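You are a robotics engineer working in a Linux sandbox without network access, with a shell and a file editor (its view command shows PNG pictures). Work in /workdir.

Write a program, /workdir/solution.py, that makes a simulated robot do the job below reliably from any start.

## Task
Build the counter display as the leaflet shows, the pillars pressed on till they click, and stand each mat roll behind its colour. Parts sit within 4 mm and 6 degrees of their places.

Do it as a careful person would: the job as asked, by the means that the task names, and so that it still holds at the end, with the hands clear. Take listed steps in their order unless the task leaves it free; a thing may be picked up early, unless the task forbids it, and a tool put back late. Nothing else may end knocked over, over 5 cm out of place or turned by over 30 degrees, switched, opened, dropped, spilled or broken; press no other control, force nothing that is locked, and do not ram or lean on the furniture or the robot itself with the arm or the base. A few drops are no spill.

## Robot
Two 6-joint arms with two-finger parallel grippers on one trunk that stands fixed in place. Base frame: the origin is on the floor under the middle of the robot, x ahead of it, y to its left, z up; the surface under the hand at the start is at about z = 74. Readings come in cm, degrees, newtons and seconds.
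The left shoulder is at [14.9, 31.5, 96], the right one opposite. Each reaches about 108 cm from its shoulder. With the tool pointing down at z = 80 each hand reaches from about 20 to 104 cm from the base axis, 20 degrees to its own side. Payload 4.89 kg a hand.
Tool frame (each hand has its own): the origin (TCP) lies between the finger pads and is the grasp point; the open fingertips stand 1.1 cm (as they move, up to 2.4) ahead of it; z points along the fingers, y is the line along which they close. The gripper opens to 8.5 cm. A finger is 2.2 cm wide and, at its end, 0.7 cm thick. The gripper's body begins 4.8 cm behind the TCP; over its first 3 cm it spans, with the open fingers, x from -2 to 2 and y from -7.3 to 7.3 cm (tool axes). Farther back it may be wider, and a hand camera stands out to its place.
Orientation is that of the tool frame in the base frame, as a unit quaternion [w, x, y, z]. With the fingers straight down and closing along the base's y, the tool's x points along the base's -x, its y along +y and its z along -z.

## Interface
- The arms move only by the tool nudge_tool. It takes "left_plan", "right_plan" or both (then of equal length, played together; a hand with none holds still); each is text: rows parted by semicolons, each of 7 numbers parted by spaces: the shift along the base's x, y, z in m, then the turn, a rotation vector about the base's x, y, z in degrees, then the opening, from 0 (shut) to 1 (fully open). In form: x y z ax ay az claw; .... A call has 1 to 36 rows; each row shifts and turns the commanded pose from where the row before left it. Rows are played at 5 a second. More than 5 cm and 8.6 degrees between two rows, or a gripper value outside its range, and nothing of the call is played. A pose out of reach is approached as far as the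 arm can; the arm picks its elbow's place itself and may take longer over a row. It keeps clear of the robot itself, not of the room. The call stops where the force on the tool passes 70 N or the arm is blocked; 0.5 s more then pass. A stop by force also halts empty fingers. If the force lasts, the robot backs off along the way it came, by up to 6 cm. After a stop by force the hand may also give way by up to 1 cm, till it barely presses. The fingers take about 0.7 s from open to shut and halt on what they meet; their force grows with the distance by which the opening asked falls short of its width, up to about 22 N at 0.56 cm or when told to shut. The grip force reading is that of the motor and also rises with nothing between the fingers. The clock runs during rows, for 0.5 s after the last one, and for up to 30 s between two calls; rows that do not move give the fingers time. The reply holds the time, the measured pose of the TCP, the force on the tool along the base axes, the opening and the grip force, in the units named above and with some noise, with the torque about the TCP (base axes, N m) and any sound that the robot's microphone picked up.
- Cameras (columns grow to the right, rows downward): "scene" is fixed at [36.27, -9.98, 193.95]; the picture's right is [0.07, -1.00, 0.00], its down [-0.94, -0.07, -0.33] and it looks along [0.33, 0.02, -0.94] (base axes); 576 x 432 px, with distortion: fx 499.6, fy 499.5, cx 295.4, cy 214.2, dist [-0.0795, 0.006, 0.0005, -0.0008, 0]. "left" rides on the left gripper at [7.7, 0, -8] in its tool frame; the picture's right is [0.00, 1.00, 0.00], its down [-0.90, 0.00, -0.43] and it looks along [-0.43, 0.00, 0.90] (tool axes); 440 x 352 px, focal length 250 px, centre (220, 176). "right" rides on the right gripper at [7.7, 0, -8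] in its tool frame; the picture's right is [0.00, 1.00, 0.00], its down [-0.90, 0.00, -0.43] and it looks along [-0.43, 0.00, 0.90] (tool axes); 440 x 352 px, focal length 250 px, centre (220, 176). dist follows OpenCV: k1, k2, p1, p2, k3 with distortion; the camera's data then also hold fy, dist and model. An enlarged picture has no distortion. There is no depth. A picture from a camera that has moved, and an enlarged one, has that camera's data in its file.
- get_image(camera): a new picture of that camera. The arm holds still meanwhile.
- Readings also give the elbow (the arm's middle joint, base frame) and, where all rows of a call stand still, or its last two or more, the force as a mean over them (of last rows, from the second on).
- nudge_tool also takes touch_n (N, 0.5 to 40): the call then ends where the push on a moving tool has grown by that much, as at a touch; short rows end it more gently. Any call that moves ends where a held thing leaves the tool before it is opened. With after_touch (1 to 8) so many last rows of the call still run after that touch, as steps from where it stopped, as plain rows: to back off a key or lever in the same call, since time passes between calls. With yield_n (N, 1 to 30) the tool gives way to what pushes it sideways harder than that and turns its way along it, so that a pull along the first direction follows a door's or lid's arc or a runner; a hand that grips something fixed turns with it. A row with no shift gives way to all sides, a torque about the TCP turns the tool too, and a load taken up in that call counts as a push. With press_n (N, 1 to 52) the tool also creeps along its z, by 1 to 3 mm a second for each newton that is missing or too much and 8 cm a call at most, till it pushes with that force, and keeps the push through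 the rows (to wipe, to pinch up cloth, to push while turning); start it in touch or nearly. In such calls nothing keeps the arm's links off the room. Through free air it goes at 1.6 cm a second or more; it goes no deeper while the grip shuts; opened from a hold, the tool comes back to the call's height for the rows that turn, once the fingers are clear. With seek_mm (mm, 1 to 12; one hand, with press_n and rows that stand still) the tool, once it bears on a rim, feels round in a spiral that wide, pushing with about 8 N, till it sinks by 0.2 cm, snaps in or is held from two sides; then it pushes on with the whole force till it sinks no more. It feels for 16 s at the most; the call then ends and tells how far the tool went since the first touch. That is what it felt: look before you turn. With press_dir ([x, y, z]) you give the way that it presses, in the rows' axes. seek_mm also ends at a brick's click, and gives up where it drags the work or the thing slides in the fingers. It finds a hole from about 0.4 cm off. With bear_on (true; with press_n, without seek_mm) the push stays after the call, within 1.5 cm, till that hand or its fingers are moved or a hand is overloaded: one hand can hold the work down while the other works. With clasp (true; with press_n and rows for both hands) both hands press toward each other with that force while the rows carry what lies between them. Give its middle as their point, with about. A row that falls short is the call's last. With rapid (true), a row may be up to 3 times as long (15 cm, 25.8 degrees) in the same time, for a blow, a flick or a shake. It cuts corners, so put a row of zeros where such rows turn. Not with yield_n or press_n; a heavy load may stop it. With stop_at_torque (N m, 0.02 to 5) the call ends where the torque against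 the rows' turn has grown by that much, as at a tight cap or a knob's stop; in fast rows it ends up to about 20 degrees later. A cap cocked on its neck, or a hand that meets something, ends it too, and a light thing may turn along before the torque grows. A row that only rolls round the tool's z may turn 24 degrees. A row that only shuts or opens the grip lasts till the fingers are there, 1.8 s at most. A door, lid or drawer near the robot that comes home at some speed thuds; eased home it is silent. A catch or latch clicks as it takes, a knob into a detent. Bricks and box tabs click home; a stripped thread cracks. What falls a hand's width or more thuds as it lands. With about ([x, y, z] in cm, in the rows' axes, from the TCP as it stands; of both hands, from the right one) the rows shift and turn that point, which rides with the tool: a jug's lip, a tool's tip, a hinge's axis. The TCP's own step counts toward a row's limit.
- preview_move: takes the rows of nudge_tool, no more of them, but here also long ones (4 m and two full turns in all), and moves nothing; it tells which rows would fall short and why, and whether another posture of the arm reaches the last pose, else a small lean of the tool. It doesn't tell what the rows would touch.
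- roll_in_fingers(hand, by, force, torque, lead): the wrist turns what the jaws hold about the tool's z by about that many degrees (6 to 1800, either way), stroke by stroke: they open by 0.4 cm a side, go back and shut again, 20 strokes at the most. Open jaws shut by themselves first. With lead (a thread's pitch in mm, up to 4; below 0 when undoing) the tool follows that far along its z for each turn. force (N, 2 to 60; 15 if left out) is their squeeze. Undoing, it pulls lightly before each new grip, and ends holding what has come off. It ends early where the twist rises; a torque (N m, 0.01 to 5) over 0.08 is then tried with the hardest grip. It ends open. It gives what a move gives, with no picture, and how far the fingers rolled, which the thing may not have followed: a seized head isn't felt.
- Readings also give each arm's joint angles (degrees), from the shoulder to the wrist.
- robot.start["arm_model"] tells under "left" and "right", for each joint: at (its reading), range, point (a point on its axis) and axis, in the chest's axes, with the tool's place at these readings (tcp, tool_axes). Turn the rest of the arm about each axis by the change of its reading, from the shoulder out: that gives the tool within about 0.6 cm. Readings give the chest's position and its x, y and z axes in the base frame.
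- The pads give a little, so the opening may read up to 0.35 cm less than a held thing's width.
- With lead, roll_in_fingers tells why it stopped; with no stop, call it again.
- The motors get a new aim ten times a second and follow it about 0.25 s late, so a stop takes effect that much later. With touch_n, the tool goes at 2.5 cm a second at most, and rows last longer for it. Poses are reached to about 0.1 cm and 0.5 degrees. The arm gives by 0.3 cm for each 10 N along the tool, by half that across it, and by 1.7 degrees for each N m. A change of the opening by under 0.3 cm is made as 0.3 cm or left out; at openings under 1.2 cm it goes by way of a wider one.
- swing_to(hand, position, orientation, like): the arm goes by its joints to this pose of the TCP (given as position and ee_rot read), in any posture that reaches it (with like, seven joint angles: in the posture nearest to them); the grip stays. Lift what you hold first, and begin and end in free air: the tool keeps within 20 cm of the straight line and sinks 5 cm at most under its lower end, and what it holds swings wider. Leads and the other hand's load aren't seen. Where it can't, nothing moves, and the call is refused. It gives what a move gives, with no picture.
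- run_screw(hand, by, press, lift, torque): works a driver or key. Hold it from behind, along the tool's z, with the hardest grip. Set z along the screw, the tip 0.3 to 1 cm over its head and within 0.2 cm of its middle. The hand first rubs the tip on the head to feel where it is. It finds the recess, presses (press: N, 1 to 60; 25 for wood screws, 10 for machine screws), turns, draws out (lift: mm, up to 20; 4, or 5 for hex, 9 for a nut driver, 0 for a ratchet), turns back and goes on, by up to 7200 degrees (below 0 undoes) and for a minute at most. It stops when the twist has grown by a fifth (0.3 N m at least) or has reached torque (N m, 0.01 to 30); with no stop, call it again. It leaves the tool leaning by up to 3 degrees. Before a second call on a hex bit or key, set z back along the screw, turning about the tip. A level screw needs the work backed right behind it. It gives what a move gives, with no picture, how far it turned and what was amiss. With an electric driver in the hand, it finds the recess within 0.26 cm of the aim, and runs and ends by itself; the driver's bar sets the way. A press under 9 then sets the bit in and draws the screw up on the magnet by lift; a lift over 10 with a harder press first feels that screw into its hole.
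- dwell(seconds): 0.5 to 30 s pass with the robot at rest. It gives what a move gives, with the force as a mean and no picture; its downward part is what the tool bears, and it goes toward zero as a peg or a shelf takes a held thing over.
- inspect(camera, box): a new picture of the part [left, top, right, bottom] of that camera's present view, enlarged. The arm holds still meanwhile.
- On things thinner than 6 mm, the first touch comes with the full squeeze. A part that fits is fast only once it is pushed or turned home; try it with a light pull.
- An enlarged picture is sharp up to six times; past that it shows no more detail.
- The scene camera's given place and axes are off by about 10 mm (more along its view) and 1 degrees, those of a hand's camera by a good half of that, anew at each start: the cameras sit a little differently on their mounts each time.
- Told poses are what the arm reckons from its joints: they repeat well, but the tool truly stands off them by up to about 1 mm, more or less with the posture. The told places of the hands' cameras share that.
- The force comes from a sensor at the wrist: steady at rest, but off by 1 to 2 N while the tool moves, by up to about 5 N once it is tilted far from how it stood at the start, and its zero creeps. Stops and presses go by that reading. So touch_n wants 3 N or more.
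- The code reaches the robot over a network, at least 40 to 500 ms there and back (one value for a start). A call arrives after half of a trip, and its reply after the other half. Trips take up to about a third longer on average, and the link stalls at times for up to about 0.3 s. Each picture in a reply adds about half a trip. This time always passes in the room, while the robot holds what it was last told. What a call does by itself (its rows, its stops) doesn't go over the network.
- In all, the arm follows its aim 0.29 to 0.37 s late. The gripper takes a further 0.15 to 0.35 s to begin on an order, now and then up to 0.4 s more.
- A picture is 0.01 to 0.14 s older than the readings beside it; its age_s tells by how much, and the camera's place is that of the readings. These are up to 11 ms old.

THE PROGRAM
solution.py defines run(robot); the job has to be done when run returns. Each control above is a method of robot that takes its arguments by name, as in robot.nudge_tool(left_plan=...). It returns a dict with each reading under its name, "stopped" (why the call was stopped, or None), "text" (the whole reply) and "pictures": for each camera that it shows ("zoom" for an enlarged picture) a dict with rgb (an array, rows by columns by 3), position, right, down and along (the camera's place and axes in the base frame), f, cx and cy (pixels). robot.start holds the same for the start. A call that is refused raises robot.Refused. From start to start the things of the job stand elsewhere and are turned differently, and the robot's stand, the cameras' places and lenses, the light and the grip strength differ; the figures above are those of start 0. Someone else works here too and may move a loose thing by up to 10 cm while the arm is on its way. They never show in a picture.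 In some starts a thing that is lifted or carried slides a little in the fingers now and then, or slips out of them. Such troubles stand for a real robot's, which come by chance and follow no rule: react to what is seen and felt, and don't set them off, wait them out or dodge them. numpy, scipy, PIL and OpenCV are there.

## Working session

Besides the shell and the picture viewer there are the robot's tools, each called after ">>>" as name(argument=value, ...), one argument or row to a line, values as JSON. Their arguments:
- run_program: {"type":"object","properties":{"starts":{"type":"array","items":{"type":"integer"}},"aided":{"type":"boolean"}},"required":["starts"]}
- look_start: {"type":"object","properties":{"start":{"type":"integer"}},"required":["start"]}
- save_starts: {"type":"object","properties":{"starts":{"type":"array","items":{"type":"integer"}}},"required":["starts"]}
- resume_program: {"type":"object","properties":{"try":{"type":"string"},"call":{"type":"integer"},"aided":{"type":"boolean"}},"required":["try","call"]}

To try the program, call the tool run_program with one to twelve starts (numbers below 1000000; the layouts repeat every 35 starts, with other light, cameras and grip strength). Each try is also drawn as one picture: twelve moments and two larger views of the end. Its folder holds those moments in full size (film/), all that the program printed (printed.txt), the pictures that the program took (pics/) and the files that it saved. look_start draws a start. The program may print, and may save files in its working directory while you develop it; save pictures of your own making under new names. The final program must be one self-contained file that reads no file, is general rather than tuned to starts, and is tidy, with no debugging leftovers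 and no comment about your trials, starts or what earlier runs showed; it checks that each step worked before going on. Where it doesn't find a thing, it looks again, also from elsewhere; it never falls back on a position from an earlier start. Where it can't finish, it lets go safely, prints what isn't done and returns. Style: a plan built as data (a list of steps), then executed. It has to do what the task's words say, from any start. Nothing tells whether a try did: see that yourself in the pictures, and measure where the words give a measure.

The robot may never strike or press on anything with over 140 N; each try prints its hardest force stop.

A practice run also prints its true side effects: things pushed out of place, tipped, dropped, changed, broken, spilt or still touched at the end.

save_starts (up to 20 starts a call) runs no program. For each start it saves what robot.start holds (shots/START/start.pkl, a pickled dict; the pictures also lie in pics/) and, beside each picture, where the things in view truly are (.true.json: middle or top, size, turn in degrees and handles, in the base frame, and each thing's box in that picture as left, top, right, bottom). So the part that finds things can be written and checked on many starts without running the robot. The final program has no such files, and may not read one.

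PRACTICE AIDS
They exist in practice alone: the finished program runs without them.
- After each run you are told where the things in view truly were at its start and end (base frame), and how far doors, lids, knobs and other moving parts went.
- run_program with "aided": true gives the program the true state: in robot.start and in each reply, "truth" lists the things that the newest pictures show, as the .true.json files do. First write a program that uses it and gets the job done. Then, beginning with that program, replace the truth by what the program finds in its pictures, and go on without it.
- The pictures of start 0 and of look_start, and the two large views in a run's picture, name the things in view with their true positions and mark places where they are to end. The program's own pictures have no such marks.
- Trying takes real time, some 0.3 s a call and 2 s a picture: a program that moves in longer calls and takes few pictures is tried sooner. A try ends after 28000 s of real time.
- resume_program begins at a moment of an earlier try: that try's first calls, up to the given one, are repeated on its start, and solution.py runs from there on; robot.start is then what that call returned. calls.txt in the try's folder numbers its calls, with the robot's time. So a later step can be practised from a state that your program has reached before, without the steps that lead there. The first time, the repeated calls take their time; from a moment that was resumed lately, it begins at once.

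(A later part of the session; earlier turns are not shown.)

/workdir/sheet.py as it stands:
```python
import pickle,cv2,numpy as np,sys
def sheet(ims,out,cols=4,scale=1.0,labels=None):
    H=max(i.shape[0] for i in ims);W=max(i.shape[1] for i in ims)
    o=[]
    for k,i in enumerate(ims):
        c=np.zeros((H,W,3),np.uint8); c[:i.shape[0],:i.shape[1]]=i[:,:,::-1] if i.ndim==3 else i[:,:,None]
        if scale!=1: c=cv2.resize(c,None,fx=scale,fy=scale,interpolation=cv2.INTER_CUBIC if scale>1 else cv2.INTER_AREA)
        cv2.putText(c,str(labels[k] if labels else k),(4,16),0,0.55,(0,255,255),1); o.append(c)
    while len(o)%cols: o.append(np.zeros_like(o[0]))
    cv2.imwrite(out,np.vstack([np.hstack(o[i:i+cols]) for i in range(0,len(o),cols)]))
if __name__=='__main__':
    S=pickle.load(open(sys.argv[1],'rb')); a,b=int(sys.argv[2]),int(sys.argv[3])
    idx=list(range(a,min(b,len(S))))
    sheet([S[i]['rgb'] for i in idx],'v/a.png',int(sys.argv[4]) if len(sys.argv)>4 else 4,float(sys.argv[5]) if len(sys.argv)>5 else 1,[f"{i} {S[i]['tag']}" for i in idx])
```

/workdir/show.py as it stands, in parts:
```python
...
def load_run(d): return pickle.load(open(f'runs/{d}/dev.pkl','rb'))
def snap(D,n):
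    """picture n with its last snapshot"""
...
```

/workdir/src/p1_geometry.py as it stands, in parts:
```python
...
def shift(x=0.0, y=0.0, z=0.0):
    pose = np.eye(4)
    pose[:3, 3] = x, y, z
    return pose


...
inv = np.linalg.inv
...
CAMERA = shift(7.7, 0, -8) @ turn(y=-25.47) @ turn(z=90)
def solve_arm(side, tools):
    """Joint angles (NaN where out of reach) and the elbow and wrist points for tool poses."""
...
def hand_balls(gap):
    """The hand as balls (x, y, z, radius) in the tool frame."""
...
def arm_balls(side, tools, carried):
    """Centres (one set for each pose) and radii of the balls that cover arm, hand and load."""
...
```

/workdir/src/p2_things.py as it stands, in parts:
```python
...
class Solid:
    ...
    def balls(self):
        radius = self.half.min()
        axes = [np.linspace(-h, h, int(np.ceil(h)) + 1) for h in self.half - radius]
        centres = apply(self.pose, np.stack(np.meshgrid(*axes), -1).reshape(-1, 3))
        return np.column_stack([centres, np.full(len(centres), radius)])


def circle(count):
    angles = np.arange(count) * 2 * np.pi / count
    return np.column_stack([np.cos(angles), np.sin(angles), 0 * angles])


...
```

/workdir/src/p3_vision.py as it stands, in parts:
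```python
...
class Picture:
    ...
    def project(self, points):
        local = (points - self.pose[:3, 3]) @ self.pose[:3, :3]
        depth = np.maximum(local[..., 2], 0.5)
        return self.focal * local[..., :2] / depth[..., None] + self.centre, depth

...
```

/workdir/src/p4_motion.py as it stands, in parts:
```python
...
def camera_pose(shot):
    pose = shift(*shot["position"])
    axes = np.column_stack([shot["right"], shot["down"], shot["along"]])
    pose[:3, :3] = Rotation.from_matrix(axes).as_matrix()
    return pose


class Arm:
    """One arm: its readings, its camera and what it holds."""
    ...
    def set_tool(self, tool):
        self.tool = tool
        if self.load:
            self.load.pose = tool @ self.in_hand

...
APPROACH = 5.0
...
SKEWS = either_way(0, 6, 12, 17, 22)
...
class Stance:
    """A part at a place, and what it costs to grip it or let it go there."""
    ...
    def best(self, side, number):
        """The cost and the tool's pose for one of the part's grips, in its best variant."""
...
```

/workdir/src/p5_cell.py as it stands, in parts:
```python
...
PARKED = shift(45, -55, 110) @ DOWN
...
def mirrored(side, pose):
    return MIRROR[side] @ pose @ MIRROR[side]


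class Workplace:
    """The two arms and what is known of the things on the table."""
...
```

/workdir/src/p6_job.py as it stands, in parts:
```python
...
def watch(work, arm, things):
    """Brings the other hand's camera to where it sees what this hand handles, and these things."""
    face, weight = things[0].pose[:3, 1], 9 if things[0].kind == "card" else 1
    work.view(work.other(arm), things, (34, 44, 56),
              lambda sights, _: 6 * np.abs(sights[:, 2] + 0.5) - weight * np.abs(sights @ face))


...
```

```bash
cd /workdir && cat src/p5_cell.py wrap.py mkdev.sh ed.py sm.py show.py
```

```text
# ---------------------------------------------------------------- the workplace

# Poses of the right hand; the left one's are their mirror images.
PARKED = shift(45, -55, 110) @ DOWN
OVERVIEWS = [shift(60, -25, 113) @ pointing(0, 5), shift(77, -38, 111) @ pointing(90, 0),
             shift(75, -8, 110) @ pointing(-90, 0)]
OTHER_VIEWS = [shift(62, -46, 112) @ pointing(0, 5), shift(86, -24, 112) @ pointing(0, 10, 140),
               shift(66, -4, 112) @ pointing(10, 5)]
LOOSE = ["leaflet", "deck", "card", *COLUMNS, *COLUMNS, "roll holder"] + ["pillar"] * 4


def mirrored(side, pose):
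    return MIRROR[side] @ pose @ MIRROR[side]


class Workplace:
    """The two arms and what is known of the things on the table."""

    def __init__(self, robot):
        self.arms = {side: Arm(robot, side) for side in MIRROR}
        self.things = [UNSEEN]
        self.display = []  # the base and the parts that sit on it
        self.table = None  # the outline of the table top, as far as it was seen
        self.tried, self.setbacks = [], 0  # the grips and the troubles of the present step
        self.dice = np.random.default_rng(0)

    def other(self, arm):
        return next(other for other in self.arms.values() if other is not arm)

    def loaded(self):
        return [arm for arm in self.arms.values() if arm.load]

    def all_but(self, *excepted):
        return [thing for thing in self.things if thing not in excepted]

    def loose(self, kind):
        return [thing for thing in self.all_but(*self.display) if thing.kind == kind]

    def carrier(self):
        """The part of the display that the next parts go into."""
        return next((part for part in self.display if part.kind == "deck"), self.display[0])

    def seat(self, place):
        """A place on the base, told from the carrier."""
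        return inv(self.carrier().pose) @ self.display[0].pose @ place

    def marks(self):
        """The parts that show best where the display stands."""
        return self.display if self.carrier().kind == "base" else [self.carrier()]

    # ---- moving

    def gaps(self, arm):
        carried, things = arm.carried(), self.all_but(arm.load) + [THE_TABLE]
        other = self.other(arm).balls()
        return lambda tools: clearance(arm.side, tools, carried, things, other)

    def travel(self, arm, goal, opening=None):
        arm.take_way(route(arm.side, arm.tool, goal, self.gaps(arm)), opening)

    def park(self, arm):
        goal = mirrored(arm.side, PARKED)
        if distance(arm.tool, goal) > 2:
            self.travel(arm, goal)

    def park_both(self):
        """Parks the arms in whichever order leaves each a free way."""
        first, second = self.arms.values()
        try:
            self.park(first)
        except Trouble:
            self.park(second)
            self.park(first)
        self.park(second)

    def rise(self, arm, height):
        """Goes straight up by so much, or as far as that is free."""
        way = straight(arm.tool, shift(z=height) @ arm.tool)
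        gaps = self.gaps(arm)([arm.tool] + way)
        free = np.logical_and.accumulate(gaps[1:] > min(gaps[0] - 0.1, 1.0))
        if free.any():
            arm.go(way[free.sum() - 1])

    def take_turn(self, side):
        self.park(self.other(self.arms[side]))
        return self.arms[side]

    # ---- looking

    def view(self, arm, subjects, distances, dislike):
        """Brings the camera to a free viewpoint on these things, the one disliked least."""
        spots = np.array([subject.middle() for subject in subjects])
        tools = np.concatenate([viewpoints(arm.side, spots.mean(0), away) for away in distances])
        tools = tools[reachable(arm.side, tools)]
        joints, eyes = solve_arm(arm.side, tools)[0], (tools @ CAMERA)[:, :3, 3]
        sights = spots.mean(0) - eyes
        sights /= np.linalg.norm(sights, axis=1, keepdims=True)
        working = self.other(arm).balls()
        solids = [solid for thing in self.all_but(UNSEEN, *subjects) + [THE_TABLE] for solid in thing.solids()]
        solids += [Solid(shift(*ball[:3]), np.full(3, ball[3]), 0, True) for ball in working if ball[3] > 2]
        corners = subjects[0].solids()[0].corners()
        targets = np.vstack([spots, 0.2 * spots[0] + 0.8 * corners[::len(corners) // 8]])
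        hidden = np.mean([np.min([s.entry(spot, eyes, 0.7) for s in solids], 0) < 1 for spot in targets], 0)
        effort = np.abs(joints - solve_arm(arm.side, arm.tool)[0]).max(1) / 150
        costs = dislike(sights, joints) + 10 * hidden + np.nan_to_num(effort) + 3 * strain(arm.side, tools)
        costs += self.dice.uniform(0, 2 * self.setbacks, len(costs))  # after a trouble: from elsewhere
        # The other arm may be at work: it needs room to go on downward.
        room = np.vstack([working, working - (0, 0, 6, 0)])
        free = clearance(arm.side, tools, arm.carried(), self.things + [THE_TABLE], room) > 3.5
        if not free.any():
            raise Trouble("no place to look from")
        self.travel(arm, tools[free][costs[free].argmin()])

    def overview(self, views):
        pictures = {}
        self.park_both()
        for side in MIRROR:
            arm, pictures[side] = self.take_turn(side), []
            for view in views:
                self.travel(arm, mirrored(side, view), None if arm.load else FULL_GAP)
                pictures[side].append(arm.picture())
                if arm.load:
                    pictures[side][-1].blot(arm.balls()[len(hand_balls(0)):len(arm.carried())], 1.5)
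        return pictures

    def calibrate(self):
        """Finds the base and, from pictures of it all round, how the cameras sit on the hands."""
        pictures = {side: [] for side in MIRROR}
        for views in (OVERVIEWS, OTHER_VIEWS):
            for side, more in self.overview(views).items():
                pictures[side] += more
            score, base = find("base", sum(pictures.values(), []), [])
            if score > 0.12:
                break
        else:
            raise Trouble("the base is not to be seen")
        for side in ("left", "right"):
            arm = self.take_turn(side)
            for roll in (85, 0, -85, -150):
                self.view(arm, [base], (36, 42),
                          lambda sights, joints: np.abs(joints[:, 5] - roll) / 20 + 4 * sights[:, 2])
                pictures[side].append(arm.picture())
        every = sum(pictures.values(), [])
        told = {side: pictures[side][0].pose for side in MIRROR}
        mounts = [Freedom(pictures[side], [0.6] * 6) for side in MIRROR]
        fit(every, [base], mounts + [sliding([base])], [base], (2, 1.5, 1, 1, 0.7, 0.5, 0.3))
        face_front(base, every)
        score, deck = find("deck", every, [base])
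        marks = [base, deck] if score > 0.3 else [base]
        fit(every, marks, mounts + [sliding([mark]) for mark in marks], marks, FINE)
        if min(support(pictures[side], [base], marks) for side in MIRROR) < 0.65:
            raise Trouble("the pictures of the base do not agree")
        for side, arm in self.arms.items():
            arm.mount = arm.mount @ inv(told[side]) @ pictures[side][0].pose
            arm.hand_margin = 0.35
        self.display, self.things = [base], [UNSEEN] + marks
        self.table = cv2.convexHull(np.float32(GRID[table_share(every, [], 6) > 0.75]))
        return every

    def survey(self, pictures=None):
        """Brings what is known up to date; looks from elsewhere too if anything is missing."""
        pictures = pictures or sum(self.overview(OVERVIEWS).values(), [])
        if not self.locate(pictures):
            self.things.append(UNSEEN)
            self.locate(pictures + sum(self.overview(OTHER_VIEWS).values(), []))

    def locate(self, pictures):
        """Keeps the things that are where they were and searches for the rest; True if none lack."""
        held = [arm.load for arm in self.loaded()]
        scene = self.all_but(UNSEEN, *held)
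        complete = self.locate_display(pictures, scene)
        if complete:
            self.display = [part for part in self.display if part.kind not in (*COLUMNS, "card")
                            or support(pictures, [part], scene, 0.8 if part.kind == "card" else 0.3) > 0.3]
        known = self.display + held + [
            thing for thing in self.all_but(UNSEEN, *self.display, *held)
            if thing.kind == "card holder" or follow(pictures, [thing], [thing], scene)]
        for number, kind in enumerate(LOOSE):
            if sum(thing.kind == kind for thing in known) <= LOOSE[:number].count(kind):
                score, thing = find(kind, pictures, known)
                if score < (0.42 if kind == "pillar" else 0.2):
                    complete = False
                    known += self.loose(kind) if kind == "leaflet" else []
                    continue
                known.append(thing)
                if kind == "card":
                    known = [other for other in known if other.kind != "card holder"]
                    known.append(Thing("card holder", thing.pose @ shift(z=-1.6)))
        self.things = known
        for thing in self.all_but(*self.display):
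            if thing.kind in COLUMNS:
                follow(pictures, [thing], [thing], known)
        return complete

    def locate_display(self, pictures, scene):
        carrier = self.carrier()
        if follow(pictures, self.marks(), self.display, scene):
            return True
        height = carrier.pose[2, 3] - TABLE_TOP
        _, layers, yaws = RESTS[carrier.kind][0]
        rest = shift(z=height), [(level + height, colours) for level, colours in layers], yaws
        held = [arm.load for arm in self.loaded()]
        score, found = find(carrier.kind, pictures, held, [rest])
        if score < 0.15:
            return False
        if carrier.kind == "base":
            face_front(found, pictures)
        motion = found.pose @ inv(carrier.pose)
        for part in self.display:
            part.pose = motion @ part.pose
        return follow(pictures, self.marks(), self.display, self.display + held)


# ================================================================ development wrapper
import pickle, time, traceback
_LOG = open('log.txt', 'w'); _PICS = []; _STATE = {'clock': 0, 'truth': {}, 'depth': 0, 'calls': 0}
np.set_printoptions(formatter={'float_kind': lambda v: f'{v:.2f}'.replace('0.', '.', int(abs(v) < .995)).replace('-.00', '0').replace('.00', '0' if abs(v) < .5 else '')}, linewidth=200)
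def log(*a):
    print(f"{_STATE['clock']:6.1f} #{_STATE['calls']:<3}" + ' ' * _STATE['depth'], *a, file=_LOG, flush=True)
class _Spy:
    def __init__(s, r): s.r = r; s.start = r.start; s.Refused = r.Refused
    def __getattr__(s, n):
        def call(**k):
            r = getattr(s.r, n)(**k); _STATE['calls'] += 1
            _STATE['clock'] = r.get('clock', _STATE['clock'])
            if r.get('truth') is not None and r.get('pictures'): _STATE['truth'] = r['truth']
            if n == 'nudge_tool':
                side = 'left' if 'left_plan' in k else 'right'
                if r['stopped'] or r.get('heard') or 'touch_n' in k or 'seek_mm' in k:
                    log('.', side[0], k.get('touch_n') or ('SEEK' if 'seek_mm' in k else None), str(r['stopped'])[:0 if 'as was asked' in str(r['stopped']) else 200], 'heard' if r.get('heard') else '', r.get('heard') or '', 'p', r[side + '_position'], 'F', r[side + '_wrist_force'], 'gap', r[side + '_finger_gap'])
            return r
        return call
_pinit = Picture.__init__
def _pi(s, shot, pose, gains):
    _pinit(s, shot, pose, gains); s.shot = shot; s.number = len(_PICS); s.truth = _STATE['truth']; _PICS.append(s)
Picture.__init__ = _pi
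_NAMES = {'base': 'display base', 'deck': 'hole deck', 'card': 'header card', 'pillar': 'pillar', 'roll holder': 'roll holder', 'leaflet': 'leaflet'}
def _terr(t, pics):
    c = apply(t.pose, [0, 0, {'pillar': 3.55, 'leaflet': 13.25, 'base': 1.5, 'deck': 1.3, 'roll holder': 1.6}.get(t.kind, 7.5)])
    q = min((x for p in pics for x in (p.truth or []) if x['name'] == _NAMES.get(t.kind, 'mat roll')), key=lambda x: np.linalg.norm(c - x['centre']), default=None)
    return '' if q is None else f"err {c - q['centre']}" + (f" yaw {(yaw_of(t.pose) - q['yaw'] + 90) % 180 - 90:.1f}" if t.kind in ('base', 'deck', 'card') else '') + f" tilt {np.degrees(np.arccos(min(1, abs(t.pose[2, 2])))):.1f}/{q['tilt']}"
_SNAPS = []
def _snap(tag, pics, things, scene):
    _SNAPS.append((tag, [(p.number, p.pose.copy(), p.labels == 0) for p in pics[:6]], [scene.index(t) if t in scene else None for t in things], [(t.kind, t.pose.copy(), t.squeeze) for t in scene]))
def _wrap(owner, name, after=None):
    f = getattr(owner, name) if isinstance(owner, type) else owner[name]
    def g(*a, **k):
        pre = after(a, None, None) if after else None
        _STATE['depth'] += 1
        try: r = f(*a, **k)
        except Trouble as e:
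            if not getattr(e, 'told', 0): log('!!', name, type(e).__name__, e); e.told = 1
            raise
        finally: _STATE['depth'] -= 1
        if after: after(a, r, pre or True)
        return r
    setattr(owner, name, g) if isinstance(owner, type) else owner.__setitem__(name, g)
def _a_settle(a, r, pre):
    t = a[1][0]
    if pre is None: return [t.pose]
    if len(a) < 5 and (len(a[0]) <= 4 or not r):
        log('settle', t.kind, r, 'pic', a[0][0].number, 'moved', (t.pose - pre[0])[:3, 3], f'sup {support(a[0], a[1], a[3]):.2f}', _terr(t, a[0]))
        _snap('settle', a[0], a[1], list(a[3]))
def _a_sight(a, r, pre):
    w, arm = a[0], a[1]
    if pre is None: return [arm.in_hand, w.carrier().pose, len(_PICS)]
    P = _PICS[pre[2]:]; d = arm.in_hand @ inv(pre[0])
    log('sight', r, 'pic', pre[2], 'inhand', d[:3, 3], turn_between(np.eye(4), d), f'sup {support(P, [arm.load], w.things):.2f}', 'carrier', (w.carrier().pose - pre[1])[:2, 3], f'{yaw_of(w.carrier().pose @ inv(pre[1])):.2f} sup {support(P, w.marks(), w.things):.2f}', _terr(arm.load, P), '|', _terr(w.carrier(), P).split(' tilt')[0])
    _snap('sight', P, [arm.load] + w.marks(), list(w.things))
def _a_check(a, r, pre):
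    pass
_cs = check_seat
def check_seat(work, arm, part, seat):
    n = len(_PICS)
    try: _cs(work, arm, part, seat)
    finally:
        P = _PICS[n:]; d = inv(work.carrier().pose @ seat) @ part.pose
        log('CHECK pic', n, 'off', d[:3, 3], turn_between(np.eye(4), d), f'sup {support(P, [part], work.things):.2f} carrier {support(P, work.marks(), work.things):.2f}', _terr(part, P))
        _snap('check', P, [part] + work.marks(), list(work.things))
def _a_pick(a, r, pre):
    if pre is None:
        G = a[2].handling.grips[a[3]][1]
        log('PICK', a[2].part.kind, a[1].side, 'grip', a[3], f'tilt {np.degrees(np.arctan2(G[0, 2], -G[2, 2])):.0f}', 'at', a[2].part.pose[:3, 3], f'cost {a[2].best(a[1].side, a[3])[0]:.1f}')
def _a_locate(a, r, pre):
    if pre is not None:
        log('LOCATE', r, ' '.join(f'{t.kind[:4]}{"*" * (t in a[0].display)} {support(a[1], [t], a[0].things):.2f}' + (' ' + _terr(t, a[1])[4:].split(']')[0] + ']' if max([0] + [abs(float(v)) for v in _terr(t, a[1])[5:].split(']')[0].split()]) > .3 else '') for t in a[0].things if t.kind not in ('card holder', 'unseen')))
        _snap('locate', a[1], [t for t in a[0].things if t.kind not in ('card holder', 'unseen')], list(a[0].things))
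def _a_step(a, r, pre):
    if pre is None: log('STEP', a[1].name)
_wrap(globals(), 'follow', _a_settle); _wrap(Workplace, 'locate', _a_locate)
_wrap(globals(), 'sight_in', _a_sight); _wrap(globals(), 'pick_up', _a_pick); _wrap(globals(), 'approach'); _wrap(globals(), 'fit_part', _a_step)
for _n in ('travel', 'calibrate', 'survey', 'view'): _wrap(Workplace, _n)
for _n in _EXTRA: _wrap(globals(), _n, lambda a, r, pre, _n=_n: log(_n, '->', r if isinstance(r, bool) else '') if pre and _n not in ('hover', 'put_in', 'check_seat', 'fetch') else None)
def _final():
    tr = {}
    for p in _PICS[-6:]:
        for x in p.truth or []: tr[x['name'], tuple(np.round(x['centre'], 0))] = x
    base = next((x for x in tr.values() if x['name'] == 'display base'), None)
    if base is None: return
    B = inv(shift(*base['centre'][:2], 74) @ turn(z=base['yaw'])); out = []; ok = 0
    want = {'pillar': [(x, y, 5.55) for x, y in STUDS], 'hole deck': [(0, 0, 9.3)], 'header card': [(0, s * SLOT, 16.1) for s in (1, -1)], 'mat roll': [(x, s * y, 8.7) for x, y in RECESSES for s in (1, -1)]}
    for x in tr.values():
        if x['name'] in want:
            e = min((apply(B, x['centre']) - w for w in want[x['name']]), key=np.linalg.norm)
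            out.append(f"{x['name'].split()[-1][:4]} {np.linalg.norm(e):.2f}/{x['tilt']}")
    log('FINAL', ' '.join(sorted(out)))
_run = run
def run(robot):
    t0 = time.time()
    try: _run(_Spy(robot))
    except Exception: log(traceback.format_exc()); print(traceback.format_exc()[-400:])
    try: _final()
    except Exception: log(traceback.format_exc())
    log('END', f'real {time.time() - t0:.0f}s cpu {time.process_time():.0f}s pics {len(_PICS)}')
    pickle.dump(([dict(p.shot, pose=p.pose, gains=p.gains, truth=p.truth) for p in _PICS], _SNAPS), open('dev.pkl', 'wb'))
#!/bin/bash
cd /workdir; (cat src/p*.py; echo; echo "_EXTRA=[n for n in ('press_home','examine','press_with_fingertips','move_over','put_down','set_down','final_check','free_hands','hover','put_in','check_seat','fetch') if n in globals()]"; cat wrap.py) > solution.py; python3 -m py_compile solution.py
def sub(f,a,b):
    s=open(f).read(); assert s.count(a)==1,(f,a,s.count(a)); open(f,'w').write(s.replace(a,b))
def between(f,a,b,new):
    s=open(f).read(); assert s.count(a)==1,(f,a); i=s.index(a); j=s.index(b,i) if b else len(s); open(f,'w').write(s[:i]+new+s[j:])
G,T,V,M,C,J=[f'/workdir/src/{n}.py' for n in('p1_geometry','p2_things','p3_vision','p4_motion','p5_cell','p6_job')]
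import sys,glob,re
for d in sorted(glob.glob(f'runs/{sys.argv[1]}_*'),key=lambda x:int(x.split('start')[1])):
    L=open(d+'/log.txt').read().splitlines(); o=[]; cur=None
    for l in L:
        w=l.split()
        if 'STEP' in l: cur=[w[4][:2] if w[3]=='pillar' else ''.join(x[0] for x in w[4:6]) ,'',0,'']; cur[0]=('P' if w[3]=='pillar' else '')+cur[0]; o.append(cur)
        elif cur is None: continue
        elif 'PICK' in l: m=re.search(r'(left|right) grip \d+ tilt (\S+)',l); cur[1]+=m[1][0].upper()+m[2]
        elif re.search(r'\. [lr] [69] ',l): cur[2]+=1
        elif '!!' in l: cur[3]+=' !'+l.split('Trouble')[1][:34]
        elif 'sight False' in l: cur[3]+=' gone'
        elif 'SEEK' in l: cur[3]+=' seek'
        elif 'press_with' in l: cur[3]+=' tips'
        elif 'sight True' in l:
            v=[float(x) for x in re.search(r'inhand \[(.*?)\] \[(.*?)\]',l)[1].split()]; r=[float(x) for x in re.search(r'inhand \[(.*?)\] \[(.*?)\]',l)[2].split()]
            if max(map(abs,v))>.6 or max(map(abs,r))>3: cur[3]+=f' slid{max(map(abs,v)):.1f}/{max(map(abs,r)):.0f}'
    print(d.split('_')[1],' '.join(f"{a}:{b}{'x'+str(n) if n!=1 else ''}{'('+t.strip()+')' if t else ''}" for a,b,n,t in o), L[-1].split('END')[0].split()[0]+'s', next((' | '+' '.join(f'{k}{max(re.findall(k+r" (\S+)",l),default=None)}x{l.count(k)}' for k in('pill','deck','roll','card')) for l in L if 'FINAL' in l),''),'TRACEBACK' if any('Traceback' in l for l in L) else '')
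from dev import *
import sys
def load_run(d): return pickle.load(open(f'runs/{d}/dev.pkl','rb'))
def snap(D,n):
    """picture n with its last snapshot"""
    shots,snaps=D; sh=shots[n]; pic=Picture(sh,sh['pose'],sh['gains']); pic.rgb=sh['rgb']
    for tag,pics,idx,scene in reversed(snaps):
        for k,pose,mask in pics:
            if k==n:
                pic.pose=pose; pic.labels[mask]=0; S=[Thing(*t) for t in scene]
                return pic,[S[i] for i in idx if i is not None],S
    return pic,[],[]
if __name__=='__main__':
    ims=[];lab=[]
    for a in sys.argv[1:]:
        if '_' in a: D=load_run(a); continue
        pic,T,S=snap(D,int(a)); im=overlay(pic,T,S); m=pic.labels==0; im[m]=im[m]*.6+np.array([40,0,40]); ims.append(im); lab.append(a)
    sheet(ims,'v/a.png',3 if len(ims)!=4 else 2,1 if len(ims)>4 else 1.3,lab)
```

```bash
cd /workdir && grep -n -A32 "STEP the header" runs/031_start11/log.txt | cut -c1-260; echo; grep -n -A32 "STEP the header" runs/031_start15/log.txt | cut -c1-260 | head -60
```

```text
98: 579.4 #237 STEP the header card in its slot
99- 585.8 #238   PICK card left grip 51 tilt -55 at [101.71 29.53 75.60] cost 8.2
100- 592.3 #240    settle card False pic 61 moved [0 0 0] sup 0.09 err [-.29 -.07 0] yaw -0.5 tilt 0.0/0
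101- 592.3 #240    !! pick_up Trouble the card is not where it was
102- 592.3 #240 free_hands -> 
103- 641.5 #255  LOCATE True base* 0.62 pill* 0.32 pill* 0.39 pill* 0.27 pill* 0.30 deck* 0.93 purp* 0.66 purp* 0.70 pink* 0.73 pink* 0.73 red * 0.69 red * 0.70 leaf 0.85 card 0.73 [-.31 .03 0] roll 0.95
104: 641.5 #255 STEP the header card in its slot
105- 647.7 #256   PICK card left grip 50 tilt 55 at [101.69 29.63 75.60] cost 8.3
106- 654.0 #258    settle card False pic 68 moved [0 0 0] sup 0.15 err [-.31 .03 0] yaw -0.2 tilt 0.0/0
107- 654.0 #258    !! pick_up Trouble the card is not where it was
108- 654.0 #258 free_hands -> 
109- 702.7 #273  LOCATE True base* 0.66 pill* 0.38 pill* 0.20 pill* 0.25 pill* 0.30 deck* 0.93 purp* 0.66 purp* 0.68 pink* 0.75 pink* 0.72 red * 0.68 red * 0.73 leaf 0.83 card 0.75 [-.31 .06 0] roll 0.96
110: 702.7 #273 STEP the header card in its slot
111- 709.3 #274   PICK card left grip 51 tilt -55 at [101.69 29.66 75.60] cost 8.4
112- 716.0 #276    settle card False pic 75 moved [0 0 0] sup 0.05 err [-.31 .06 0] yaw -0.1 tilt 0.0/0
113- 716.0 #276    !! pick_up Trouble the card is not where it was
114- 716.0 #276 free_hands -> 
115- 765.3 #291  LOCATE True base* 0.65 pill* 0.37 pill* 0.29 pill* 0.29 pill* 0.25 deck* 0.93 purp* 0.67 purp* 0.68 pink* 0.71 pink* 0.72 red * 0.66 red * 0.70 leaf 0.82 card 0.73 roll 0.96
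116: 765.3 #291 STEP the header card in its slot
117- 772.0 #292   PICK card left grip 50 tilt 55 at [101.71 29.65 75.60] cost 8.3
118- 778.3 #294    settle card False pic 82 moved [0 0 0] sup 0.10 err [-.29 .05 0] yaw -0.2 tilt 0.0/0
119- 778.3 #294    !! pick_up Trouble the card is not where it was
120- 778.3 #294 free_hands -> 
121- 827.3 #309  LOCATE True base* 0.65 pill* 0.28 pill* 0.29 pill* 0.26 pill* 0.26 deck* 0.93 purp* 0.65 purp* 0.66 pink* 0.73 pink* 0.75 red * 0.67 red * 0.69 leaf 0.84 card 0.77 [-.31 .03 0] roll 0.96
122: 827.3 #309 STEP the header card in its slot
123- 833.6 #310   PICK card left grip 48 tilt 40 at [101.69 29.63 75.60] cost 10.0
124- 839.9 #312    settle card True pic 89 moved [.36 .02 0] sup 0.78 err [.04 .05 0] yaw -0.7 tilt 0.0/0
125- 844.6 #314    . l 5 None   p [101.93, 29.13, 89.58] F [-1.3, 0.4, -0.5] gap 6.04
126- 865.5 #322   sight True pic 90 inhand [.08 .01 -.02] [-.05 .02 -.01] sup 0.85 carrier [.04 -.08] -0.25 sup 0.92 err [.08 -.11 -.06] yaw -0.2 tilt 0.1/0 | err [-.01 -.07 0] yaw 0.0
127- 868.7 #325   sight True pic 92 inhand [-.02 0 .03] [.02 .02 0] sup 0.92 carrier [-.01 -.06] 0.05 sup 0.92 err [.08 -.09 -.10] yaw -0.2 tilt 0.4/1 | err [-.02 -.13 0] yaw 0.1
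128- 873.9 #327   . l 6    p [85.98, 5.0, 96.66] F [-1.2, 0.8, 0.4] gap 0.4
129- 873.9 #329   sight True pic 94 inhand [-.01 0 -.01] [.01 .33 0] sup 0.81 carrier [.01 -.02] 0.06 sup 0.92 err [.06 -.04 -.03] yaw 0.2 tilt 0.3/0 | err [-.01 -.15 0] yaw 0.1
130- 882.0 #334   CHECK pic 96 off [0 0 0] [0 0 0] sup 0.36 carrier 0.86 err [.05 -.40 0] yaw 0.2 tilt 0.0/3
131- 930.1 #349  LOCATE True base* 0.61 pill* 0.27 pill* 0.24 pill* 0.27 pill* 0.27 deck* 0.89 purp* 0.62 purp* 0.63 pink* 0.72 pink* 0.72 red * 0.66 red * 0.65 card* 0.60 leaf 0.86 roll 0.96
132- 930.1 #349 free_hands -> 
133- 937.2 #350 FINAL card 0.32/3 deck 0.00/0 pill 0.05/0 pill 0.05/0 pill 0.09/0 pill 0.10/0 roll 0.07/0 roll 0.07/0 roll 0.07/0 roll 0.12/0 roll 0.17/0 roll 0.20/0
134- 937.2 #350 END real 654s cpu 111s pics 104

88: 508.6 #214 STEP the header card in its slot
89- 515.5 #215   PICK card left grip 50 tilt 55 at [98.21 23.75 75.60] cost 7.2
90- 521.3 #217    settle card False pic 52 moved [0 0 0] sup 0.34 err [.01 -.05 0] yaw 0.3 tilt 0.0/0
91- 521.3 #217    !! pick_up Trouble the card is not where it was
92- 521.3 #217 free_hands -> 
93- 570.4 #232  LOCATE True base* 0.51 pill* 0.35 pill* 0.37 pill* 0.50 pill* 0.54 deck* 0.93 purp* 0.74 purp* 0.79 pink* 0.74 pink* 0.75 red * 0.68 red * 0.69 leaf 0.88 card 0.82 roll 0.94
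94: 570.4 #232 STEP the header card in its slot
95- 576.6 #233   PICK card left grip 51 tilt -55 at [98.21 23.78 75.60] cost 7.2
96- 582.5 #235    settle card False pic 59 moved [0 0 0] sup 0.35 err [.01 -.02 0] yaw 0.3 tilt 0.0/0
97- 582.5 #235    !! pick_up Trouble the card is not where it was
98- 582.5 #235 free_hands -> 
99- 631.6 #250  LOCATE True base* 0.50 pill* 0.33 pill* 0.30 pill* 0.42 pill* 0.51 deck* 0.92 purp* 0.76 purp* 0.75 pink* 0.73 pink* 0.77 red * 0.70 red * 0.70 leaf 0.89 card 0.82 roll 0.94
100: 631.6 #250 STEP the header card in its slot
101- 638.1 #251   PICK card left grip 51 tilt -55 at [98.22 23.77 75.60] cost 7.2
102- 644.2 #253    settle card False pic 66 moved [0 0 0] sup 0.09 err [.02 -.03 0] yaw 0.4 tilt 0.0/0
103- 644.2 #253    !! pick_up Trouble the card is not where it was
104- 644.2 #253 free_hands -> 
105- 693.5 #268  LOCATE True base* 0.58 pill* 0.32 pill* 0.35 pill* 0.50 pill* 0.53 deck* 0.92 purp* 0.76 purp* 0.75 pink* 0.72 pink* 0.77 red * 0.69 red * 0.72 leaf 0.90 card 0.76 roll 0.94
106: 693.5 #268 STEP the header card in its slot
107- 699.8 #269   PICK card left grip 50 tilt 55 at [98.21 23.78 75.60] cost 7.2
108- 705.7 #271    settle card False pic 73 moved [0 0 0] sup 0.35 err [.01 -.02 0] yaw 0.5 tilt 0.0/0
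109- 705.7 #271    !! pick_up Trouble the card is not where it was
110- 705.7 #271 free_hands -> 
111- 755.0 #286  LOCATE True base* 0.57 pill* 0.25 pill* 0.38 pill* 0.44 pill* 0.51 deck* 0.93 purp* 0.76 purp* 0.76 pink* 0.72 pink* 0.73 red * 0.69 red * 0.71 leaf 0.90 card 0.80 roll 0.95
112: 755.0 #286 STEP the header card in its slot
113- 761.1 #287   PICK card left grip 48 tilt 40 at [98.22 23.78 75.60] cost 8.3
114- 767.1 #289    settle card True pic 80 moved [0 -.11 0] sup 0.82 err [.03 -.13 0] yaw 0.0 tilt 0.0/0
115- 772.0 #291    . l 5 None   p [98.07, 23.06, 89.54] F [-0.3, -0.2, 0.3] gap 6.01
116- 792.8 #299   sight True pic 81 inhand [-.04 0 .19] [-.01 .14 -.01] sup 0.81 carrier [.05 -.02] -0.08 sup 0.94 err [.01 -.02 -.12] yaw -0.4 tilt 0.4/0 | err [-.02 -.15 0] yaw 0.4
117- 798.6 #301   . l 6    p [83.23, -4.51, 96.63] F [-0.5, 1.0, 2.5] gap 0.4
118- 798.6 #303   sight True pic 83 inhand [.03 0 -.01] [-.01 .08 -.01] sup 0.88 carrier [-.08 -.06] -0.18 sup 0.94 err [-.01 .04 -.12] yaw 0.2 tilt 0.2/0 | err [-.11 -.11 0] yaw 0.2
119- 805.2 #308   CHECK pic 85 off [0 0 0] [0 0 0] sup 0.85 carrier 0.95 err [.02 -.03 0] yaw 0.2 tilt 0.0/0
120- 853.8 #323  LOCATE True base* 0.66 pill* 0.29 pill* 0.33 pill* 0.45 pill* 0.53 deck* 0.92 purp* 0.76 purp* 0.70 pink* 0.69 pink* 0.64 red * 0.74 red * 0.73 card* 0.75 leaf 0.88 roll 0.96
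121- 853.8 #323 free_hands -> 
122- 860.9 #324 FINAL card 0.08/0 deck 0.00/0 pill 0.10/0 pill 0.11/0 pill 0.11/0 pill 0.12/0 roll 0.06/0 roll 0.08/0 roll 0.09/0 roll 0.10/0 roll 0.16/0 roll 0.19/0
123- 860.9 #324 END real 587s cpu 98s pics 93
```

```bash
cd /workdir && python3 show.py 031_start11 61 68 89 031_start15 52 66 80
```

```text
(no output)
```

View /workdir/v/a.png

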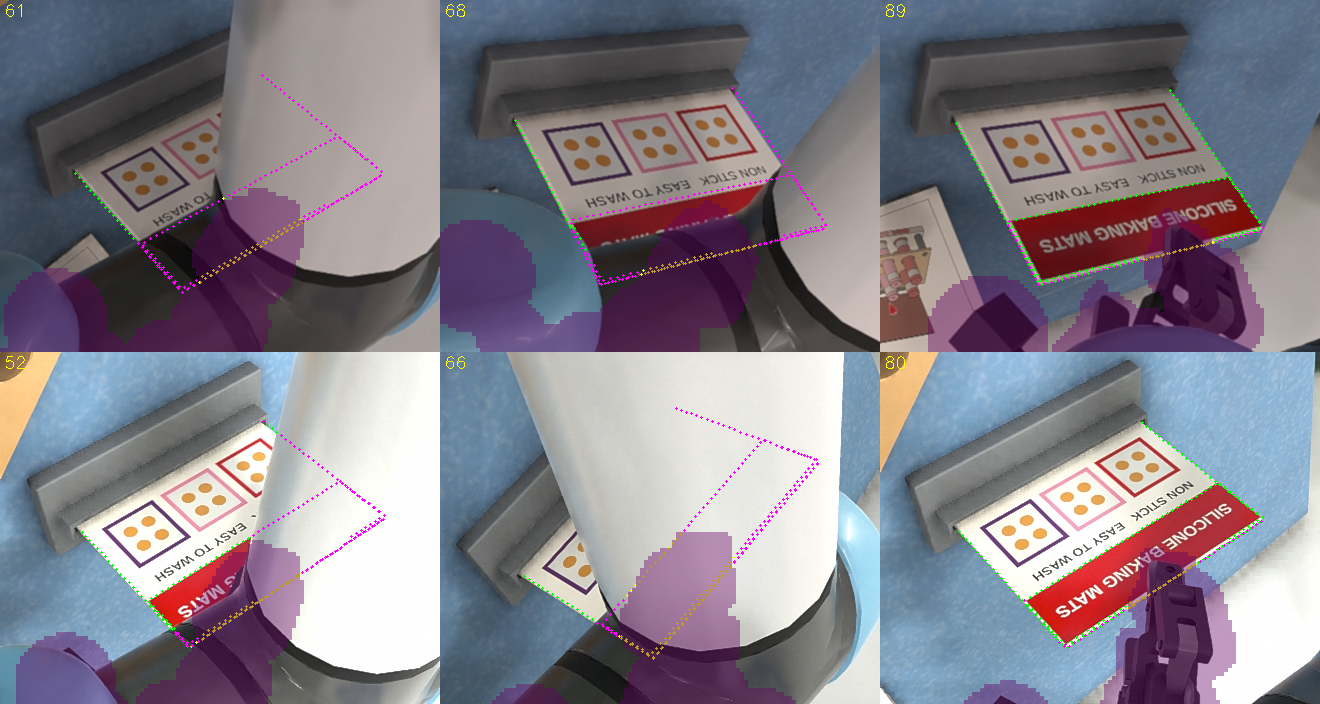

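```bash
cd /workdir && cat dev.py | head -40; cat > t38.py <<'E'
from show import *
ims=[];lab=[]
for d,ns in (('031_start11',(61,68,89)),('031_start15',(52,66,80))):
    D=load_run(d)
    for n in ns:
        pic,T,S=snap(D,n); im=pic.rgb.copy()
        tool=camera_pose(D[0][n])@inv(CAMERA)
        print(n,tool[:3,3],solve_arm('right',tool)[0], pic.pose[:3,3])
        c,r=arm_balls('right',tool,hand_balls(8.5)); c=c[0]
        k=len(hand_balls(0))
        for p,rad in zip(c[k:],r[k:]):
            px,dep=pic.project(p[None]); 
            if dep[0]>1: cv2.circle(im,tuple(int(v) for v in px[0]),int(rad*pic.focal/dep[0]),(0,255,0),1)
        ims.append(im);lab.append(str(n))
sheet(ims,'v/a.png',3,1,lab)
E
python3 t38.py
```

```text
import glob,pickle,time,numpy as np,cv2
from sheet import sheet
np.set_printoptions(precision=2,suppress=True,linewidth=170)
exec(''.join(open(f).read() for f in sorted(glob.glob('/workdir/src/p*.py'))))
STARTS=(1,2,3,5,6,9,10,11,14,17,18,22)
def told(shot):
    T=np.eye(4); u,_,v=np.linalg.svd(np.column_stack([shot['right'],shot['down'],shot['along']])); T[:3,:3]=u@v; T[:3,3]=shot['position']; return T
def dataset(s):
    S=pickle.load(open(f'/workdir/runs/008_start{s}/shots.pkl','rb')); P=[]
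    for side in('right','left'):
        q=[p for p in S if p['side']==side]
        off=np.mean([(told(p)@inv(CAMERA))[:3,3]-p['p'] for p in q],0)
        for p in q:
            cam=shift(*-off)@told(p); pic=Picture(p,cam,np.ones(3,np.float32)); pic.side=side; pic.tag=p['tag']; pic.rgb=p['rgb']; pic.told=cam.copy()
            b=hand_balls(p['gap']); b[:,:3]=apply(cam@inv(CAMERA),b[:,:3]); pic.blot(b,0.5); P.append(pic)
    T={(t['name'],tuple(t['centre'])):t for p in S for t in p['truth']}
    return P,list(T.values())
PAL=np.zeros((256,3),np.uint8)
for k,c in zip((TABLE,FLOOR,WHITE,DARK,WOOD,RED,PINK,PURPLE),((90,130,220),(0,120,0),(255,255,255),(60,60,60),(220,160,60),(255,0,0),(255,150,200),(130,0,200))): PAL[k]=c
def overlay(pic,things,scene,span=.15,scale=1):
    im=cv2.resize(pic.rgb,None,fx=scale,fy=scale,interpolation=cv2.INTER_CUBIC)
    for t in things:
        if t.kind=='card holder': continue
        P,N,C=expected_edges(pic,t,scene)
        if not len(P): continue
        o,seen=measure_edges(pic,P,N,C,span)
        for u,a,b in zip(pic.project(P)[0],o,seen):
            cv2.circle(im,tuple(np.int32((u+.5)*scale).tolist()),1,(0,255,0) if np.isfinite(a) else (255,0,255) if b else (255,255,0),-1)
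    return im
61 [ 68.56  14.75 112.18] [[ 32.09  30.04  75.46 150.19  86.57  56.5 ]] [ 58.78  15.1  114.74]
68 [ 68.35  12.12 110.46] [[ 30.18  28.11  81.23 154.18  85.16  35.55]] [ 58.43  10.4  111.64]
89 [ 68.34  12.13 110.53] [[ 30.28  28.09  81.08 153.93  85.47  35.51]] [ 58.41  10.42 111.71]
52 [ 65.12   9.65 112.15] [[ 30.18  22.14  87.49 154.53  86.38  56.4 ]] [ 54.36  10.29 114.77]
66 [ 66.14  11.75 114.2 ] [[ 31.34  24.18  81.4  150.52  87.08  76.63]] [ 56.25  14.1  118.55]
80 [ 65.1    9.72 112.17] [[ 30.29  22.18  87.52 154.79  86.57  56.04]] [ 54.32  10.33 114.72]
```

View /workdir/v/a.png

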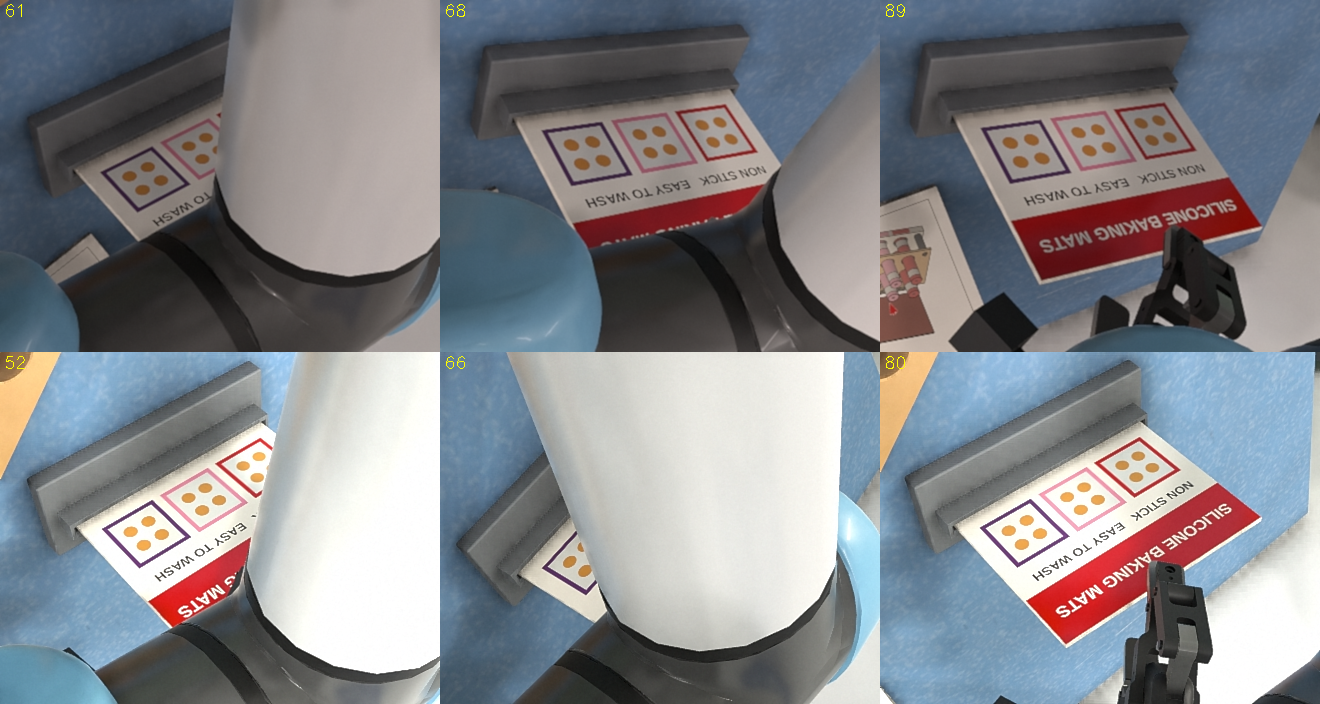

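```bash
cd /workdir && cat > fake.py <<'E'
from show import *
def fake_work(S,tools,gaps=(8.5,8.5)):
    w=Workplace.__new__(Workplace); w.arms={}
    for side,g in zip(('right','left'),gaps):
        a=Arm.__new__(Arm); a.side=side; a.load=None; a.in_hand=None; a.gap=g; a.opening=g; a.tool=tools.get(side,mirrored(side,PARKED)); w.arms[side]=a
    w.things=S; w.display=[t for t in S if t.kind=='base']; w.tried=[]; w.setbacks=0; w.dice=np.random.default_rng(0)
    w.table=cv2.convexHull(np.float32([[55,-50],[55,50],[115,50],[115,-50]]))
    def travel(arm,goal,opening=None): arm.set_tool(goal)
    w.travel=travel
    return w
E
cat > t39.py <<'E'
from fake import *
ims=[];lab=[]
for d,n,g in (('031_start11',61,51),('031_start11',68,50),('031_start15',52,50)):
    D=load_run(d); pic,T,S=snap(D,n); card=T[0]
    st=Stance(card,[t for t in S if t is not card],skews=SKEWS)
    tool=st.best('left',g)[1]@shift(z=-APPROACH)
    print(tool[:3,3],solve_arm('left',tool))
    w=fake_work(S,{'left':tool},(8.5,6))
    im=pic.rgb.copy(); B=w.arms['left'].balls()
    for b in B[B[:,3]>2]:
        px,dep=pic.project(b[None,:3])
        if dep[0]>1: cv2.circle(im,tuple(int(v) for v in px[0]),int(b[3]*pic.focal/dep[0]),(0,255,0),1)
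    ims.append(im);lab.append(str(n))
    watch(w,w.arms['left'],[card]); print((w.arms['right'].tool@CAMERA)[:3,3])
sheet(ims,'v/a.png',3,1,lab)
E
python3 t39.py
```

```text
[99.46 25.29 92.28] (array([[ 13.5 ,  74.28,  23.35, 120.26, 141.58,  61.98]]), array([[[ 45.78,  32.45, 107.52],
        [ 83.56,  23.38, 102.32],
        [ 80.43,  10.35, 102.32],
        [ 89.41,   8.2 , 106.16]]]))
[ 57.73  10.11 111.8 ]
[99.46 25.37 92.28] (array([[ 13.46,  74.38,  23.08, 119.86, 141.66,  62.28]]), array([[[ 45.81,  32.47, 107.45],
        [ 83.61,  23.43, 102.35],
        [ 80.49,  10.39, 102.35],
        [ 89.48,   8.24, 106.16]]]))
[ 57.72  10.17 111.8 ]
[96.09 19.43 92.28] (array([[ 17.81,  72.18,  25.8 , 113.08, 143.55,  71.46]]), array([[[ 44.52,  29.63, 109.01],
        [ 81.48,  17.75, 103.56],
        [ 77.38,   5.  , 103.56],
        [ 86.58,   2.04, 106.16]]]))
[ 54.2   10.2  114.95]
```

View /workdir/v/a.png

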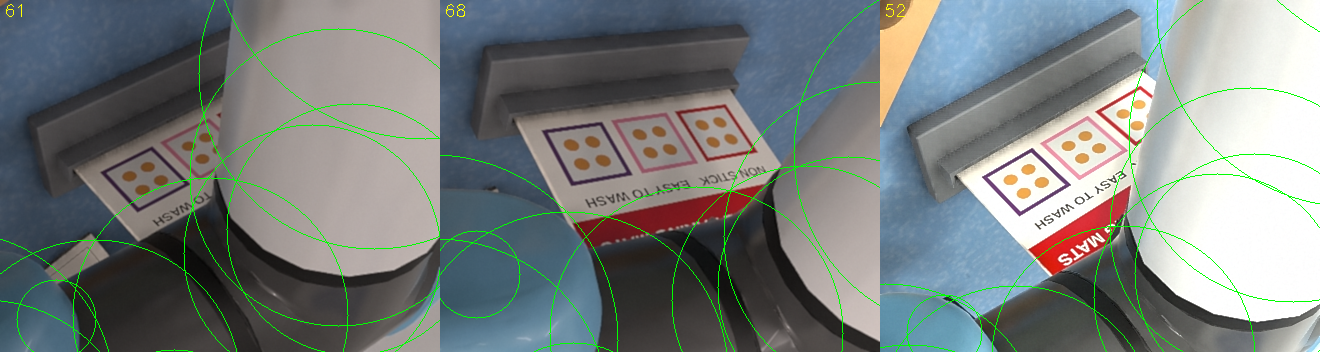

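```bash
cd /workdir && grep -h -o "FINAL.*card [0-9./]*" runs/0{19,2,3}*/log.txt | sed 's/.*card //' | sort | uniq -c | sort -k2 | tr '\n' ';'; echo; grep -l "FINAL card 0.[2-9]" runs/*/log.txt; grep -A14 "STEP the header" runs/031_start24/log.txt | cut -c1-230
```

```text
      1 0.01/0;      2 0.07/0;      3 0.08/0;      1 0.09/0;      5 0.10/0;      2 0.12/0;      1 0.13/0;      2 0.14/0;      2 0.15/0;      1 0.23/2;      1 0.25/2;      1 0.26/2;      1 0.32/3;      1 0.43/3;      1 29.50/0;      1 29.74/0;      1 32.58/0;      1 32.95/97;      1 33.39/0;      1 38.48/0;
runs/024_start1/log.txt
runs/024_start18/log.txt
runs/024_start9/log.txt
runs/031_start11/log.txt
runs/031_start24/log.txt
 539.0 #227 STEP the header card in its slot
 544.6 #228   PICK card left grip 39 tilt 55 at [96.28 27.07 75.60] cost 2.8
 550.3 #230    settle card True pic 57 moved [.22 .01 0] sup 0.73 err [.10 -.01 0] yaw 0.1 tilt 0.0/0
 554.7 #232    . l 5 None   p [96.36, 26.4, 89.4] F [1.2, 1.3, 0.6] gap 6.0
 581.0 #241   sight True pic 58 inhand [-.40 0 .13] [-.01 3.26 .03] sup 0.80 carrier [-.01 .06] -0.05 sup 0.94 err [-.01 .14 -.09] yaw -0.3 tilt 3.1/3 | err [-.04 .04 0] yaw -0.2
 583.4 #244   sight True pic 60 inhand [.05 0 -.02] [.01 .31 0] sup 0.71 carrier [.04 0] 0.04 sup 0.96 err [.04 .06 .04] yaw -0.3 tilt 0.6/1 | err [0 .04 0] yaw -0.2
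 585.5 #247   sight True pic 62 inhand [-.01 0 0] [-.02 .11 .03] sup 0.74 carrier [0 -.04] 0.02 sup 0.96 err [0 .03 -.04] yaw -0.4 tilt 0.2/0 | err [0 0 0] yaw -0.2
 591.5 #249   . l 6    p [85.77, -0.56, 96.76] F [-0.5, 0.6, 0.7] gap 0.4
 591.5 #251   sight True pic 64 inhand [.04 0 .07] [-.01 -.22 -.01] sup 0.82 carrier [.01 -.01] 0.03 sup 0.94 err [.01 .03 -.01] yaw 0.0 tilt 0.2/0 | err [.01 0 0] yaw -0.1
 597.2 #256   CHECK pic 66 off [0 0 0] [0 0 0] sup 0.31 carrier 0.76 err [-.38 .21 0] yaw -0.2 tilt 0.0/3
 641.2 #271  LOCATE True base* 0.71 pill* 0.47 pill* 0.55 pill* 0.46 pill* 0.61 deck* 0.94 purp* 0.69 pink* 0.75 red * 0.69 purp* 0.65 pink* 0.69 red * 0.65 card* 0.09 [-.36 .18 0] leaf 0.71 roll 0.96
 641.2 #271 free_hands -> 
 648.1 #272 FINAL card 0.43/3 deck 0.00/0 pill 0.06/0 pill 0.07/0 pill 0.13/0 pill 0.20/0 roll 0.05/0 roll 0.05/0 roll 0.07/0 roll 0.08/0 roll 0.09/0 roll 0.14/0
 648.1 #272 END real 512s cpu 92s pics 74
```

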